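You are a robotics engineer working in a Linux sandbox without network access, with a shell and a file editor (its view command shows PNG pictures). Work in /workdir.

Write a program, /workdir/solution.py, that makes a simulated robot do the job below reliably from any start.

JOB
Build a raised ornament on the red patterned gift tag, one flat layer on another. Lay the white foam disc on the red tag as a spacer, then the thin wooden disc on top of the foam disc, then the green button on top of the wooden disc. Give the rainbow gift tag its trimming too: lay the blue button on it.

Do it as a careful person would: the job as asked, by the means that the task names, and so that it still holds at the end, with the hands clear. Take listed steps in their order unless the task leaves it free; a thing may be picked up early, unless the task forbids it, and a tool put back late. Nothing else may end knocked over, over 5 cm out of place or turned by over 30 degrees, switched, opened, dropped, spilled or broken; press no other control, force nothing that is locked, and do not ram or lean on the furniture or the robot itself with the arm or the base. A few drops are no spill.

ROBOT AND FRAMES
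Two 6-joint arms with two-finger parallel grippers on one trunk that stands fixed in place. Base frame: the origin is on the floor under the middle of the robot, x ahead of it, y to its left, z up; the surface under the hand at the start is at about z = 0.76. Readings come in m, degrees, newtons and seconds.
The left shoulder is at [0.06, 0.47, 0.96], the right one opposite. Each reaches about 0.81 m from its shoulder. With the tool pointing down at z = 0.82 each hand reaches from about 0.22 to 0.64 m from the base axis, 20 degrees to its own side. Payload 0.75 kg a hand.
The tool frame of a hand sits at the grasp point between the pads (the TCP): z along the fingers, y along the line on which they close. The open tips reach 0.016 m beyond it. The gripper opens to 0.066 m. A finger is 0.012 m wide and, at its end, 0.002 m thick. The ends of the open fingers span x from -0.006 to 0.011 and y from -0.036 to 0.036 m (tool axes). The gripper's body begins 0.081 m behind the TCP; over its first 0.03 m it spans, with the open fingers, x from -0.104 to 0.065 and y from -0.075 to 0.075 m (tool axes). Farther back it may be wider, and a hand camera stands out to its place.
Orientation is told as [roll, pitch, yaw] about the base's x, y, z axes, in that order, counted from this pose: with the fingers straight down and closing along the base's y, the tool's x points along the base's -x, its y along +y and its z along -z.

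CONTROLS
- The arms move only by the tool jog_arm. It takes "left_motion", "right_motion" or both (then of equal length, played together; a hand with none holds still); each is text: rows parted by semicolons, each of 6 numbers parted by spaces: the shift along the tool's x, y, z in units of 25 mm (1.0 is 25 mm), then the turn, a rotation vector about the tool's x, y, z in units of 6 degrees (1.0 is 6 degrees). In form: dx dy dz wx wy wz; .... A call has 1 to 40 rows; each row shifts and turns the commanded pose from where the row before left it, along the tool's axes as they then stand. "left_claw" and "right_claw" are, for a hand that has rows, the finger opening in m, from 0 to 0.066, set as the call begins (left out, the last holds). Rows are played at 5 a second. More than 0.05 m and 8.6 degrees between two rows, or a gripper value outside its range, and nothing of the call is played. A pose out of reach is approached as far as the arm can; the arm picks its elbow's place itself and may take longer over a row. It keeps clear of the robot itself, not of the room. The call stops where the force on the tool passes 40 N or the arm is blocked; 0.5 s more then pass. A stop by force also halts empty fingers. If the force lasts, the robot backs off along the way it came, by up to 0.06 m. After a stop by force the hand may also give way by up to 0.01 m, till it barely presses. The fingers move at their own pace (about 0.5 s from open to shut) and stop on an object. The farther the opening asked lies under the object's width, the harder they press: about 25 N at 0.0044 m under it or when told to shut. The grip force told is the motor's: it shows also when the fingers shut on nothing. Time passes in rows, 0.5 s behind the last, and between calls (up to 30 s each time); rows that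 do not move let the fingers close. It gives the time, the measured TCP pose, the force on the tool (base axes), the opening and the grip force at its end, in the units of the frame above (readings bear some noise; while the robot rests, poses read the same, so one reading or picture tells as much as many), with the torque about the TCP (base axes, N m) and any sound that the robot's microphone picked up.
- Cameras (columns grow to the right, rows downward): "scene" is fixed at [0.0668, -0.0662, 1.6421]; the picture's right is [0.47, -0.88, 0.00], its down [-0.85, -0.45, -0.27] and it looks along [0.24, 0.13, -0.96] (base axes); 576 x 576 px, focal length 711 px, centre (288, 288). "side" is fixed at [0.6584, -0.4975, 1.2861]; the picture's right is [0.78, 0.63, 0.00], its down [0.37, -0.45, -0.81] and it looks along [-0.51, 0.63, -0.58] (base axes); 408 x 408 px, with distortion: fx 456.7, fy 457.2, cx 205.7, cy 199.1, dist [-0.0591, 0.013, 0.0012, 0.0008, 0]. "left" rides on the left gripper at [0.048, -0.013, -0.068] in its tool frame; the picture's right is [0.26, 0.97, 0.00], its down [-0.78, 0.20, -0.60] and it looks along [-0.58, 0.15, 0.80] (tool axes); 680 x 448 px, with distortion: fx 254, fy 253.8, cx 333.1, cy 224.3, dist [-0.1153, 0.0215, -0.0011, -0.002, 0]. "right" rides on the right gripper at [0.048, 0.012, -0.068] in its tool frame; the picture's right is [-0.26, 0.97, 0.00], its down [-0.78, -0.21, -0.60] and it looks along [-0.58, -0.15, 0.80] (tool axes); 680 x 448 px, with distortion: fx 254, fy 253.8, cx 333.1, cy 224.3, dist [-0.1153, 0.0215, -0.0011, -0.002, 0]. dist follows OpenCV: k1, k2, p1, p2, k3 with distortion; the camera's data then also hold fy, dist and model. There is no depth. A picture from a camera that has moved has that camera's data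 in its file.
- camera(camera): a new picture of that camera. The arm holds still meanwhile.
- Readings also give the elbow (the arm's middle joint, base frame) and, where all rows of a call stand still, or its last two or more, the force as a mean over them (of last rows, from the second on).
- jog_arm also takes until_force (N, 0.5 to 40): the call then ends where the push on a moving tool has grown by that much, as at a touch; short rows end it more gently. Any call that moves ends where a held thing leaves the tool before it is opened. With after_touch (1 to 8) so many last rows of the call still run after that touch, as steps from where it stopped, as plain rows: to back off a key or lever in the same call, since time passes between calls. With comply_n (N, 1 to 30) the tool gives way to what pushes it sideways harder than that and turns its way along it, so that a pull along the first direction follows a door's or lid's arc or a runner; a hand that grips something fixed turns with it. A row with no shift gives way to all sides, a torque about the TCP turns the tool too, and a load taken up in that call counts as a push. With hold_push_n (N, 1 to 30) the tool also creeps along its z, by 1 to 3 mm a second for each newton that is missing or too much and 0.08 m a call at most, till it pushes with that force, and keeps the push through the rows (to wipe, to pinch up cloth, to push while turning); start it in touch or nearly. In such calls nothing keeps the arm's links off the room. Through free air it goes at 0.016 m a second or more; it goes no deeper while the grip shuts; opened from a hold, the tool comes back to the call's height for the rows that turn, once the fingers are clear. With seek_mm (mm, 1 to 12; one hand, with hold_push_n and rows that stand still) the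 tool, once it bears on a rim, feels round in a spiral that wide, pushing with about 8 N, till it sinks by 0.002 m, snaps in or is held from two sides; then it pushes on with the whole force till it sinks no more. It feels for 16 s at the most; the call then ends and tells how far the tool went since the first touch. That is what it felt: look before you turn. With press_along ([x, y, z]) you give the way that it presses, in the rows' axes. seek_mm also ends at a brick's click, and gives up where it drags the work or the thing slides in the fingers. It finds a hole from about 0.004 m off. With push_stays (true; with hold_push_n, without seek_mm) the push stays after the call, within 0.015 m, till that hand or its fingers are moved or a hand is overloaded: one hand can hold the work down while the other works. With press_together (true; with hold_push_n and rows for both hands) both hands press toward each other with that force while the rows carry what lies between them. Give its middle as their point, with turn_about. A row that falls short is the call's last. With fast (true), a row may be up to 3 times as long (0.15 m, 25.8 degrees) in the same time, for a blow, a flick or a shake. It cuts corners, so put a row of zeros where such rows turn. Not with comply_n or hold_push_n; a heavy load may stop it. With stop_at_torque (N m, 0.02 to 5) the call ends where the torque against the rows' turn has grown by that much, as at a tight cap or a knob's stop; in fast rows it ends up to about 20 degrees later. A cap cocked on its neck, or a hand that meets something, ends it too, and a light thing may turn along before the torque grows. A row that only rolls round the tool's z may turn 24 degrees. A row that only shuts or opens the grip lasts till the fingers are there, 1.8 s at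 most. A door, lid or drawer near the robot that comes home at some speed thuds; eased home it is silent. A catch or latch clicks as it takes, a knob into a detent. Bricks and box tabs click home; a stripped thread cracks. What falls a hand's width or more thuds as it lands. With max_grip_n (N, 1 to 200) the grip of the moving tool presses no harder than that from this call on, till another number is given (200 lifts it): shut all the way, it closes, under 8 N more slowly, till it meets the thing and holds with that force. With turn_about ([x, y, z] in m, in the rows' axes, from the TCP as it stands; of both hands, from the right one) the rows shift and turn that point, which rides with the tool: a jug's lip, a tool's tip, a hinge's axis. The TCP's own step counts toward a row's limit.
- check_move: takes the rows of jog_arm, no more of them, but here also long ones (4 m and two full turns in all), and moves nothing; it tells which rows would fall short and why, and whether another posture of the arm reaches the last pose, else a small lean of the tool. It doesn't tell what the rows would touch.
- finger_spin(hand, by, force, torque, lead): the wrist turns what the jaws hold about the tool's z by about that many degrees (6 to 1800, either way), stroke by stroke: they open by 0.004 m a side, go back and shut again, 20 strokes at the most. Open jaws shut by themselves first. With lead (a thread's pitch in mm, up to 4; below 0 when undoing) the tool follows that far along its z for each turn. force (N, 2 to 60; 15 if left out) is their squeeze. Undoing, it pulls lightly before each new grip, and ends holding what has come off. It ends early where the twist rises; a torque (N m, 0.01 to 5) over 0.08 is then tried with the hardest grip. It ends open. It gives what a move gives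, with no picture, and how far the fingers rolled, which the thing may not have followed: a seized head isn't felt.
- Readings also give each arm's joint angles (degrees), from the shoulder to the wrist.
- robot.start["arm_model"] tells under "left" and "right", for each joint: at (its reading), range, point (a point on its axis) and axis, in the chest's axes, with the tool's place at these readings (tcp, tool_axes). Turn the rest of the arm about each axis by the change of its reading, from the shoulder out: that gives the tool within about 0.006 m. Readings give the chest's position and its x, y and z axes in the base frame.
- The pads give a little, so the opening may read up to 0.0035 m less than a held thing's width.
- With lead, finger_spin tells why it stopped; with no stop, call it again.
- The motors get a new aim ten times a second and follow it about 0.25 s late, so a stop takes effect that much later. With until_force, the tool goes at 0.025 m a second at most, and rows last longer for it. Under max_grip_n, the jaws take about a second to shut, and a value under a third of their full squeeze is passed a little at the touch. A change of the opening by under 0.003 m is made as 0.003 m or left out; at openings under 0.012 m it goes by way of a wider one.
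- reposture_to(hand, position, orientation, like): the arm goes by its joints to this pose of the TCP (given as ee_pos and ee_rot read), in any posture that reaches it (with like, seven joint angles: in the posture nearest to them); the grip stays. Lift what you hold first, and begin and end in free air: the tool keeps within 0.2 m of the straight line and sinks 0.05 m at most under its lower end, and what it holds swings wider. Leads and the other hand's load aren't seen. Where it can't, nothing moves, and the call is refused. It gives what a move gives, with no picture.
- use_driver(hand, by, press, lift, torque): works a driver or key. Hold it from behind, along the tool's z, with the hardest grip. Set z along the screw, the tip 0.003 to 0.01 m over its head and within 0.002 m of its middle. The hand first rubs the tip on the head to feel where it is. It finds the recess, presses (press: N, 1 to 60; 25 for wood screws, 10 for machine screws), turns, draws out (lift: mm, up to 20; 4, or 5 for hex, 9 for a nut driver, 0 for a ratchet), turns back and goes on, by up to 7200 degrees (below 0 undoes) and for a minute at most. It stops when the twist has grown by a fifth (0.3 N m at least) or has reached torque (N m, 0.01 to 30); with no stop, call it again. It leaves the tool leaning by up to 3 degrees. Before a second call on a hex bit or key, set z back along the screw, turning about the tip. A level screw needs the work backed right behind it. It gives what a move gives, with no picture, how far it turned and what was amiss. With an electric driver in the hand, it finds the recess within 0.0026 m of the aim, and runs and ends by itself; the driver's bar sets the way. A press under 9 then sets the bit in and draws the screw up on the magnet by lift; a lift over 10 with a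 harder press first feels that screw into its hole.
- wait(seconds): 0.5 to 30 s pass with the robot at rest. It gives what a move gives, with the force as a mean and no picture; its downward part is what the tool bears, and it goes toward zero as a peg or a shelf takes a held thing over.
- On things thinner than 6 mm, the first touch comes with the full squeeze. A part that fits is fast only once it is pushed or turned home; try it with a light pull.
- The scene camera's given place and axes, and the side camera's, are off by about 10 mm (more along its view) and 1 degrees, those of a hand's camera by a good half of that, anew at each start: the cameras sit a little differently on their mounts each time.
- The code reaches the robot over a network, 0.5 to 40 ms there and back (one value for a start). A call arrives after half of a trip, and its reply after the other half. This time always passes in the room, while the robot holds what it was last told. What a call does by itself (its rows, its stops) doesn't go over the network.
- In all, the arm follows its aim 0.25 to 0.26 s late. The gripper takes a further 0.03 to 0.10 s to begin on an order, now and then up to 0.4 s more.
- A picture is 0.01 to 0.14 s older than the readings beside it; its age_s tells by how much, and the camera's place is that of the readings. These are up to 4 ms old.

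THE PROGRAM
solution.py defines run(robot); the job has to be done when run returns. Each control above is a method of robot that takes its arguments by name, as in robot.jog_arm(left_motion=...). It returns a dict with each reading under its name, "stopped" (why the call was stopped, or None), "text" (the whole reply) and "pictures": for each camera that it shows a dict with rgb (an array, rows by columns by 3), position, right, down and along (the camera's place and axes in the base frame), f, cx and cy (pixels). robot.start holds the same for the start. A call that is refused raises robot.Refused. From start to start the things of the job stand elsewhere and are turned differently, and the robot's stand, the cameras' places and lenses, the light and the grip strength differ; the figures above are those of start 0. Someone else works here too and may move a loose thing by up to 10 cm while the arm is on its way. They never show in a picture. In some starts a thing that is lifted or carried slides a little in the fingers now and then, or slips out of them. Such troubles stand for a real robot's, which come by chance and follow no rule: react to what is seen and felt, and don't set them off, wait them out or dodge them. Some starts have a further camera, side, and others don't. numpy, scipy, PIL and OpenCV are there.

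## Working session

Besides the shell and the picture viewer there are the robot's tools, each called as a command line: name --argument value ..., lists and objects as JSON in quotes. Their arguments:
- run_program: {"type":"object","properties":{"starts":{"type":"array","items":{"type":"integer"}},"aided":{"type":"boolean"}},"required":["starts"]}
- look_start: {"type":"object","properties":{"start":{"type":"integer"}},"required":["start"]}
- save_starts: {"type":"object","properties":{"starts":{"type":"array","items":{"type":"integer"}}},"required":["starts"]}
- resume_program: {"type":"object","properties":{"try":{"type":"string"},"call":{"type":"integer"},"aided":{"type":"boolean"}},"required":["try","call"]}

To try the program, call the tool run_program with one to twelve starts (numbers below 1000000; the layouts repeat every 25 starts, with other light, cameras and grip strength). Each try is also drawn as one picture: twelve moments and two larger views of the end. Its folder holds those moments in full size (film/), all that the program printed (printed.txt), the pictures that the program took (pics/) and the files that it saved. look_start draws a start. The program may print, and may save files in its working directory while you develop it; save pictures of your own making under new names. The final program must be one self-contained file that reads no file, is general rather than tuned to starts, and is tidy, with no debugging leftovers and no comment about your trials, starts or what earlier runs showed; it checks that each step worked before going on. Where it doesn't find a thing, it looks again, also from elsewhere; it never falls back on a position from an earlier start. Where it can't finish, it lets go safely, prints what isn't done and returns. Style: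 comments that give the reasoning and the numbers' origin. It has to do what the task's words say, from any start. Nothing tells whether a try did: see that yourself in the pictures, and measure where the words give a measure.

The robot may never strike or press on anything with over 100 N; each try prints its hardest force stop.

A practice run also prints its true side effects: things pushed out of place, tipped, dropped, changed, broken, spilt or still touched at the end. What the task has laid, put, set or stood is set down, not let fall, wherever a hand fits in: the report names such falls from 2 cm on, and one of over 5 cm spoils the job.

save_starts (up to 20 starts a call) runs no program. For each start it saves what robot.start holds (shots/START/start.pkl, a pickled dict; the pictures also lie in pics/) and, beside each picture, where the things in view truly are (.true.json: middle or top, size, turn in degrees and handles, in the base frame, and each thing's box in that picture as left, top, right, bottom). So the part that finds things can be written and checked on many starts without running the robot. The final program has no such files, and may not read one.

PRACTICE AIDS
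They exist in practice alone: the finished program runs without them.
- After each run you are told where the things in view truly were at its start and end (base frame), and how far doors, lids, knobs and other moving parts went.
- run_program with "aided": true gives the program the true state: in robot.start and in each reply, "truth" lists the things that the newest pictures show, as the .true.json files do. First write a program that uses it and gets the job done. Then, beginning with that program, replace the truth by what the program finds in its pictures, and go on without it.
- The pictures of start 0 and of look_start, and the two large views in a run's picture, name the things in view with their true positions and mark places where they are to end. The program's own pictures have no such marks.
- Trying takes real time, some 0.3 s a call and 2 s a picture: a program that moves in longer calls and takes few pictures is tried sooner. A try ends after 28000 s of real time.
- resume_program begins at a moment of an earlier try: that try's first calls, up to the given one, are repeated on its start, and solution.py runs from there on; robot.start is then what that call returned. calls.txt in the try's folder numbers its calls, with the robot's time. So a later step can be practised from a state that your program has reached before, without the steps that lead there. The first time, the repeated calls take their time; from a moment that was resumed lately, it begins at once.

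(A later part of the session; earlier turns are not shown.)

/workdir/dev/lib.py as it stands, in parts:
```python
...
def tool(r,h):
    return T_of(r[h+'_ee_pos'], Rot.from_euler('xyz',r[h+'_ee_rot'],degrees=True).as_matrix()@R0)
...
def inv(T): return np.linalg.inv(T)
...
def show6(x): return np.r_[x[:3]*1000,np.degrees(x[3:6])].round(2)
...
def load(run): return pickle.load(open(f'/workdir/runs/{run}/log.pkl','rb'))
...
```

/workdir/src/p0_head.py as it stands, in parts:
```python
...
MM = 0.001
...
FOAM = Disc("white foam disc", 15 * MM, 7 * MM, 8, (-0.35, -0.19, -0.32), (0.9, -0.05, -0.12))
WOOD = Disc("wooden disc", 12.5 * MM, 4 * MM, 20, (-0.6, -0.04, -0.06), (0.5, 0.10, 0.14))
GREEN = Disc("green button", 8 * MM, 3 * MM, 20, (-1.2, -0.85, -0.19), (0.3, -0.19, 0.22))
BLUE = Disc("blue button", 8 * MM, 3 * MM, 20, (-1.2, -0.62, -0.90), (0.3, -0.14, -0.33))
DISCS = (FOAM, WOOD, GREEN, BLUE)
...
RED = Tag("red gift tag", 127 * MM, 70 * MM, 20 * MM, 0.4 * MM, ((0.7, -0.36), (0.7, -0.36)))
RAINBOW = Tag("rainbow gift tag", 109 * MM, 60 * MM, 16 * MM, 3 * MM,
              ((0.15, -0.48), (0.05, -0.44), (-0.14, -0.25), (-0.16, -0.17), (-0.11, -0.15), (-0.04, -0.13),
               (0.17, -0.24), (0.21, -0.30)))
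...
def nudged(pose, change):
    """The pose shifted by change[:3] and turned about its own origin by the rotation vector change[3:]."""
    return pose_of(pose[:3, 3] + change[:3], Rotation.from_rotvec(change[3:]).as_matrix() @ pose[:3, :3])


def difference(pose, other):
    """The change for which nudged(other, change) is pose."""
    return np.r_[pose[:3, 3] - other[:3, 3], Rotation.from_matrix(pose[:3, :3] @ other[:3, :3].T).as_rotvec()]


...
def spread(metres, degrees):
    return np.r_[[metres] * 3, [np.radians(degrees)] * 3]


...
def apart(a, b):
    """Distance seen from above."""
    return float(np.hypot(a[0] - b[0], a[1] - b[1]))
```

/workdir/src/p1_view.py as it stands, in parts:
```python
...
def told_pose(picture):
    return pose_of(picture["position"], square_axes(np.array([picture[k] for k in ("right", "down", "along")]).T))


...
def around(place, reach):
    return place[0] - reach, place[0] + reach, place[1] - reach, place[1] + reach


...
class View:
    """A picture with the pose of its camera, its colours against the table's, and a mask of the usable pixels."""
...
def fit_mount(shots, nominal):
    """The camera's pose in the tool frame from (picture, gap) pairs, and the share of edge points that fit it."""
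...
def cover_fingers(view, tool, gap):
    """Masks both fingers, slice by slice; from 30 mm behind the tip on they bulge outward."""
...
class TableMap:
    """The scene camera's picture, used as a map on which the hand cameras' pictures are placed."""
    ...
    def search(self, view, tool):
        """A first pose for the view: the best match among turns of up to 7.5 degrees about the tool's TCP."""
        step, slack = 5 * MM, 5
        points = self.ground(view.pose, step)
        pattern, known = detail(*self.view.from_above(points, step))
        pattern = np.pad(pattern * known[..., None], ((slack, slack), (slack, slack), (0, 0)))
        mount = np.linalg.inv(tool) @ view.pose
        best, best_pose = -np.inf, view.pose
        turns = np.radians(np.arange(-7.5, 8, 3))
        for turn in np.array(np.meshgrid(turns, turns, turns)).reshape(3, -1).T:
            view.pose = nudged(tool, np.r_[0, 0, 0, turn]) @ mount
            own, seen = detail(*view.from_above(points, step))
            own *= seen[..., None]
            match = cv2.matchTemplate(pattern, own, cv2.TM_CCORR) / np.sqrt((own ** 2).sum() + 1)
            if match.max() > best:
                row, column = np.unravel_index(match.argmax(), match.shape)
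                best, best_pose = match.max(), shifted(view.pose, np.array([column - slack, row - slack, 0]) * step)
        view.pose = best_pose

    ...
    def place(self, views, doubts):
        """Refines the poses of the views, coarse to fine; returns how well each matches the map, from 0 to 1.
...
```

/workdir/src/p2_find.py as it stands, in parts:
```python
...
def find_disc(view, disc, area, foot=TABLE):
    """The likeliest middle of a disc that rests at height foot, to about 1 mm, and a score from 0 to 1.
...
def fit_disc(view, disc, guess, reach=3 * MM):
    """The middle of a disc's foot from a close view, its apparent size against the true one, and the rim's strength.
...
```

```bash
cd /workdir; python3 - <<'E'
s=open('src/p1_view.py').read()
s=s.replace("step, slack = 5 * MM, 5\n","step, slack = 5 * MM, 12                            # the scene camera may be off by 50 mm on the table\n")
open('src/p1_view.py','w').write(s)
E
cat src/p0_head.py src/p1_view.py src/p2_find.py > dev/vis.py; cd dev; cat > f1.py <<'E'
import lib,time,sys,pickle
from vis import *
np.set_printoptions(precision=2,suppress=True,linewidth=170)
N={FOAM:"spare dauber foam",WOOD:"wooden disc",GREEN:"green button",BLUE:"blue button",RED:"red gift tag",RAINBOW:"rainbow gift tag"}
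run=sys.argv[1];L=lib.load(run)
tmap=TableMap(View([e for e in L if e['tag']=='scene'][0]['pic']));told=tmap.view.pose
mount={};views=[];off={}
def hv(e,h):
    v=View(e['pic']);v.reading=lib.tool(e['r'],h);v.h=h
    t=nudged(v.reading,off[h]);v.pose=t@mount[h];cover_fingers(v,t,e['r'][h+'_finger_gap']);return v
def offset(pose,v): return difference(pose@np.linalg.inv(mount[v.h]),v.reading)
def doubts(poses):
    out=[difference(poses[-1],told)/spread(15*MM,1.2)];last=None
    for pose,v in zip(poses,views):
        o=offset(pose,v)
        out.append((o-last[1])/spread(1.5*MM,.6) if last and last[0]==v.h else o/spread(8*MM,4));last=(v.h,o)
    return np.concatenate(out)
for h in('left','right'):
    G=[e for e in L if 'pic' in e and e['h']==h and e['tag']=='gap'];P=[e for e in L if 'pic' in e and e['h']==h and e['tag']=='pose']
    es=[P[0],G[1],G[3]]
    t0=time.time()
    nominal=np.linalg.inv(lib.tool(es[0]['r'],h))@told_pose(es[0]['pic'])
    mount[h],q=fit_mount([(e['pic'],e['r'][h+'_finger_gap']) for e in es],nominal)
    print(h,lib.show6(difference(mount[h],nominal)),q,time.time()-t0)
    off[h]=np.zeros(6)
    for k,e in enumerate(es):
        v=hv(e,h);views.append(v);t0=time.time()
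        if k==0: tmap.search(v,v.reading);print('search',lib.show6(offset(v.pose,v)),time.time()-t0)
        lk=tmap.place(views,doubts);off[h]=offset(v.pose,v)
        print(np.array(lk),lib.show6(off[h]),'scene',lib.show6(difference(tmap.view.pose,told)),time.time()-t0)
fixed=tmap.view.pose
out=[]
for e in L:
    if 'pic' in e and e['tag']=='pose':
        h=e['h'];v=hv(e,h);t0=time.time()
        lk=tmap.place([v],lambda poses:np.r_[(offset(poses[0],v)-off[h])/spread(3*MM,1),difference(poses[1],fixed)/spread(1e-6,1e-4)])
        off[h]=offset(v.pose,v);t1=time.time()-t0
        tr={t['name']:t for t in (e['truth'] if isinstance(e['truth'],list) else e['truth']['things'])}
        s=''
        for d in DISCS:
            if N[d] in tr and apart(tr[N[d]]['centre'],v.pose[:3,3]+.5*(v.pose[2,3]-.76)*v.pose[:3,2])<.07:
                p,sc=find_disc(v,d,around(tr[N[d]]['centre'],.025))
                if p is None: s+=' %s none'%d.name[:4];continue
                p2,size,st=fit_disc(v,d,p)
                s+=' | %s %.2f %s %.2f %.2f'%(d.name[:4],sc,((p2-tr[N[d]]['centre'])[:2]*1000).round(1),size,st)
        print(h[0],'%.3f'%v.reading[2,3],'%.2f'%lk[0],lib.show6(off[h]).round(1),'%.1fs'%t1,s)
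E
python3 f1.py 004_start0
```

```text
left [-2.    2.42  8.96  0.14 -0.48 -0.25] 0.9607843137254902 0.8985080718994141
search [ 0.  -0.   0.   1.5  1.5 -4.5] 1.556809902191162
[0.69] [-0.66  1.28  3.06  0.94  3.56 -3.17] scene [ 2.33 -4.5  -1.2   0.43  0.35  0.03] 2.0929808616638184
[0.69 0.53] [-2.19  0.86  0.49  1.09  3.34 -3.05] scene [  5.45  -1.42 -16.18   0.5    0.29  -0.2 ] 0.8145737648010254
[0.69 0.53 0.55] [-2.38  1.26  0.48  1.17  3.2  -3.04] scene [  5.56  -2.08 -16.55   0.56   0.3   -0.2 ] 1.126188039779663
right [4.45 4.73 6.25 0.23 0.36 0.19] 0.9264705882352942 0.8402519226074219
search [ -5.  -20.    0.    1.5   1.5  -4.5] 1.638289451599121
[0.69 0.53 0.55 0.64] [-3.16 -4.44  0.32 -0.67  0.07 -3.61] scene [  8.87   1.46 -16.67   0.52   0.33  -0.11] 3.6418449878692627
[0.69 0.53 0.55 0.64 0.51] [-4.02 -4.07  0.19 -0.73  0.2  -3.13] scene [  9.66  -0.32 -16.92   0.53   0.36   0.18] 2.343473196029663
[0.69 0.53 0.55 0.64 0.51 0.48] [-3.97 -3.93  0.23 -0.67  0.27 -3.2 ] scene [  9.62  -0.33 -16.91   0.53   0.36   0.18] 2.581763505935669
r 0.904 0.64 [-2.5 -4.2  0.2 -0.7  0.1 -3.3] 0.8s  | gree 0.99 [-4.2 -4.2] 0.95 0.81
r 0.824 0.66 [-2.4 -4.1 -0.6 -0.1  0.7 -3.1] 0.4s 
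r 0.827 0.67 [-2.2 -4.1 -0.8 -0.   0.7 -3.2] 0.4s 
r 0.847 0.66 [-2.1 -4.3 -0.4 -0.7 -0.1 -3.3] 0.6s 
r 0.809 0.67 [-2.7 -4.4 -0.2 -0.7  0.1 -3.2] 0.4s  | gree 1.00 [-4.2 -4.2] 0.97 0.85
r 0.809 0.68 [-2.4 -4.3 -0.4 -0.7  0.1 -3.2] 0.5s  | gree 1.00 [-4.  -4.2] 0.97 0.85
r 0.824 0.66 [-2.3 -4.1 -0.4 -0.3  0.4 -3.3] 0.5s 
r 0.789 0.53 [-2.5 -4.1 -0.4 -0.8 -0.1 -3.2] 0.3s 
r 0.808 0.61 [-2.4 -4.  -0.3 -0.6  0.  -3.2] 0.3s 
r 0.864 0.61 [-1.8 -4.9 -0.5 -0.7  0.1 -3.3] 0.9s 
r 0.903 0.70 [-2.3 -4.1 -0.7  0.   0.7 -3.2] 0.9s  | whit 0.73 [-3.8 -5. ] 0.99 0.61
r 0.908 0.69 [-2.4 -3.9 -0.7  0.   0.8 -3.1] 1.1s  | whit 0.73 [-3.5 -5. ] 0.99 0.60
r 0.810 0.60 [-2.8 -4.1 -0.2 -0.7 -0.  -3.2] 0.4s 
r 0.863 0.70 [-2.2 -3.9 -0.5 -0.   0.7 -3.2] 1.0s  | whit 0.76 [-3.7 -5.3] 0.99 0.63
r 0.869 0.70 [-2.2 -4.  -0.6 -0.   0.7 -3.1] 0.9s  | whit 0.75 [-3.7 -5.3] 0.99 0.63
r 0.852 0.60 [-3.2 -4.1  0.2 -0.8  0.1 -3.1] 0.8s  | gree 0.99 [-4.3 -4.5] 0.96 0.80
r 0.823 0.67 [-2.2 -4.4 -0.3 -0.6  0.2 -3.2] 0.6s 
r 0.828 0.66 [-2.2 -4.3 -0.3 -0.6  0.1 -3.2] 0.6s 
r 0.803 0.67 [-2.  -3.9 -0.7 -0.2  0.7 -3.1] 0.4s 
r 0.840 0.65 [-2.4 -4.2 -0.2 -0.7  0.1 -3.3] 0.8s 
r 0.856 0.65 [-2.5 -4.2 -0.2 -0.6  0.2 -3.3] 0.9s 
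r 0.845 0.61 [-3.  -3.6 -0.6 -0.9 -0.2 -3.3] 0.7s 
r 0.810 0.65 [-2.3 -4.3 -0.2 -0.8 -0.  -3.2] 0.4s 
r 0.829 0.66 [-2.3 -4.3 -0.3 -0.7  0.  -3.3] 0.5s 
l 0.824 0.69 [-0.2  4.3  0.8  1.   3.5 -3. ] 0.5s  | blue 0.99 [-3.  -3.5] 1.00 0.84
l 0.845 0.60 [-0.8  3.5  0.9  0.7  3.7 -3.1] 0.6s 
l 0.863 0.61 [-0.7  3.6  0.6  0.8  3.6 -3.1] 0.9s 
l 0.891 0.62 [-0.7  4.6  0.9  1.   3.6 -3.1] 1.0s 
l 0.823 0.62 [ 1.4  6.3  0.2  2.3  2.6 -3.2] 0.5s  | wood 0.66 [-3.5 -3.8] 0.96 0.64
l 0.827 0.63 [ 1.3  6.4  0.   2.4  2.5 -3.2] 0.5s  | wood 0.59 [-3.5 -3.5] 0.97 0.53
l 0.790 0.56 [ 0.4  6.1  0.4  1.8  2.7 -2.8] 0.3s 
l 0.903 0.72 [ 0.1  5.   0.6  1.6  3.2 -3.4] 1.0s  | whit 0.81 [-3.3 -3.3] 0.98 0.71 | blue 1.00 [-3.  -3.5] 0.97 0.83
l 0.907 0.71 [-0.3  5.3  0.5  1.6  3.2 -3.4] 0.9s  | whit 0.81 [-3.3 -3.3] 0.99 0.71 | blue 1.00 [-3.  -3.5] 0.98 0.83
l 0.791 0.69 [ 0.3  5.6  1.   1.4  3.4 -3.1] 0.4s  | whit 0.81 [-4.5 -2.5] 0.98 0.66 | wood 0.62 [-3.5 -2.5] 0.98 0.62 | blue 1.00 [-3.3 -3.3] 0.97 0.86
l 0.901 0.74 [ 0.4  5.4 -0.2  2.   2.8 -3.4] 1.1s  | whit 0.80 [-3.3 -3.5] 0.99 0.73
l 0.905 0.74 [ 0.5  5.7 -0.4  2.   2.8 -3.5] 0.9s  | whit 0.81 [-3.3 -3.5] 0.99 0.73
l 0.888 0.70 [ 1.   7.1  1.2  1.8  3.2 -3. ] 0.9s  | wood 0.81 [-3.8 -3. ] 0.97 0.58
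l 0.824 0.62 [-0.   4.3  1.1  1.2  3.5 -3.1] 0.6s  | whit 0.74 [-3.5 -2.8] 0.98 0.66 | blue 1.00 [-3.  -3.5] 0.99 0.87
l 0.828 0.62 [ 0.   4.6  1.   1.2  3.5 -3.1] 0.6s  | whit 0.78 [-3.3 -3. ] 0.98 0.67 | blue 1.00 [-3.  -3.5] 0.97 0.88
l 0.804 0.68 [-0.3  4.4  1.1  1.4  3.4 -3.2] 0.4s  | whit 0.79 [-3.3 -2.7] 0.97 0.67 | blue 1.00 [-3.  -3.5] 0.98 0.89
l 0.846 0.65 [-1.3  3.3  0.8  1.   3.5 -3.1] 0.9s  | blue 0.97 [-3. -3.] 0.97 0.78
l 0.864 0.65 [-1.4  3.5  0.8  1.2  3.4 -3.2] 0.9s  | blue 0.96 [-3.  -3.3] 0.99 0.77
l 0.823 0.72 [ 0.2  4.7  0.3  1.7  3.2 -3.2] 0.6s  | whit 0.82 [-3.3 -3.3] 0.98 0.75 | blue 1.00 [-3.  -3.5] 1.00 0.86
l 0.784 0.57 [ 1.5  6.6  1.2  2.2  2.8 -2.9] 0.3s 
l 0.807 0.59 [ 1.6  6.8  1.   2.3  2.7 -3. ] 0.4s 
l 0.790 0.63 [-0.2  5.3  0.8  1.3  3.4 -2.7] 0.4s 
l 0.804 0.67 [-0.7  3.5  1.   1.1  3.5 -3. ] 0.4s  | blue 0.98 [-3.  -3.3] 0.99 0.83
l 0.808 0.67 [-0.8  3.7  0.9  1.2  3.4 -3. ] 0.4s  | blue 0.98 [-3.  -3.3] 1.00 0.83
```

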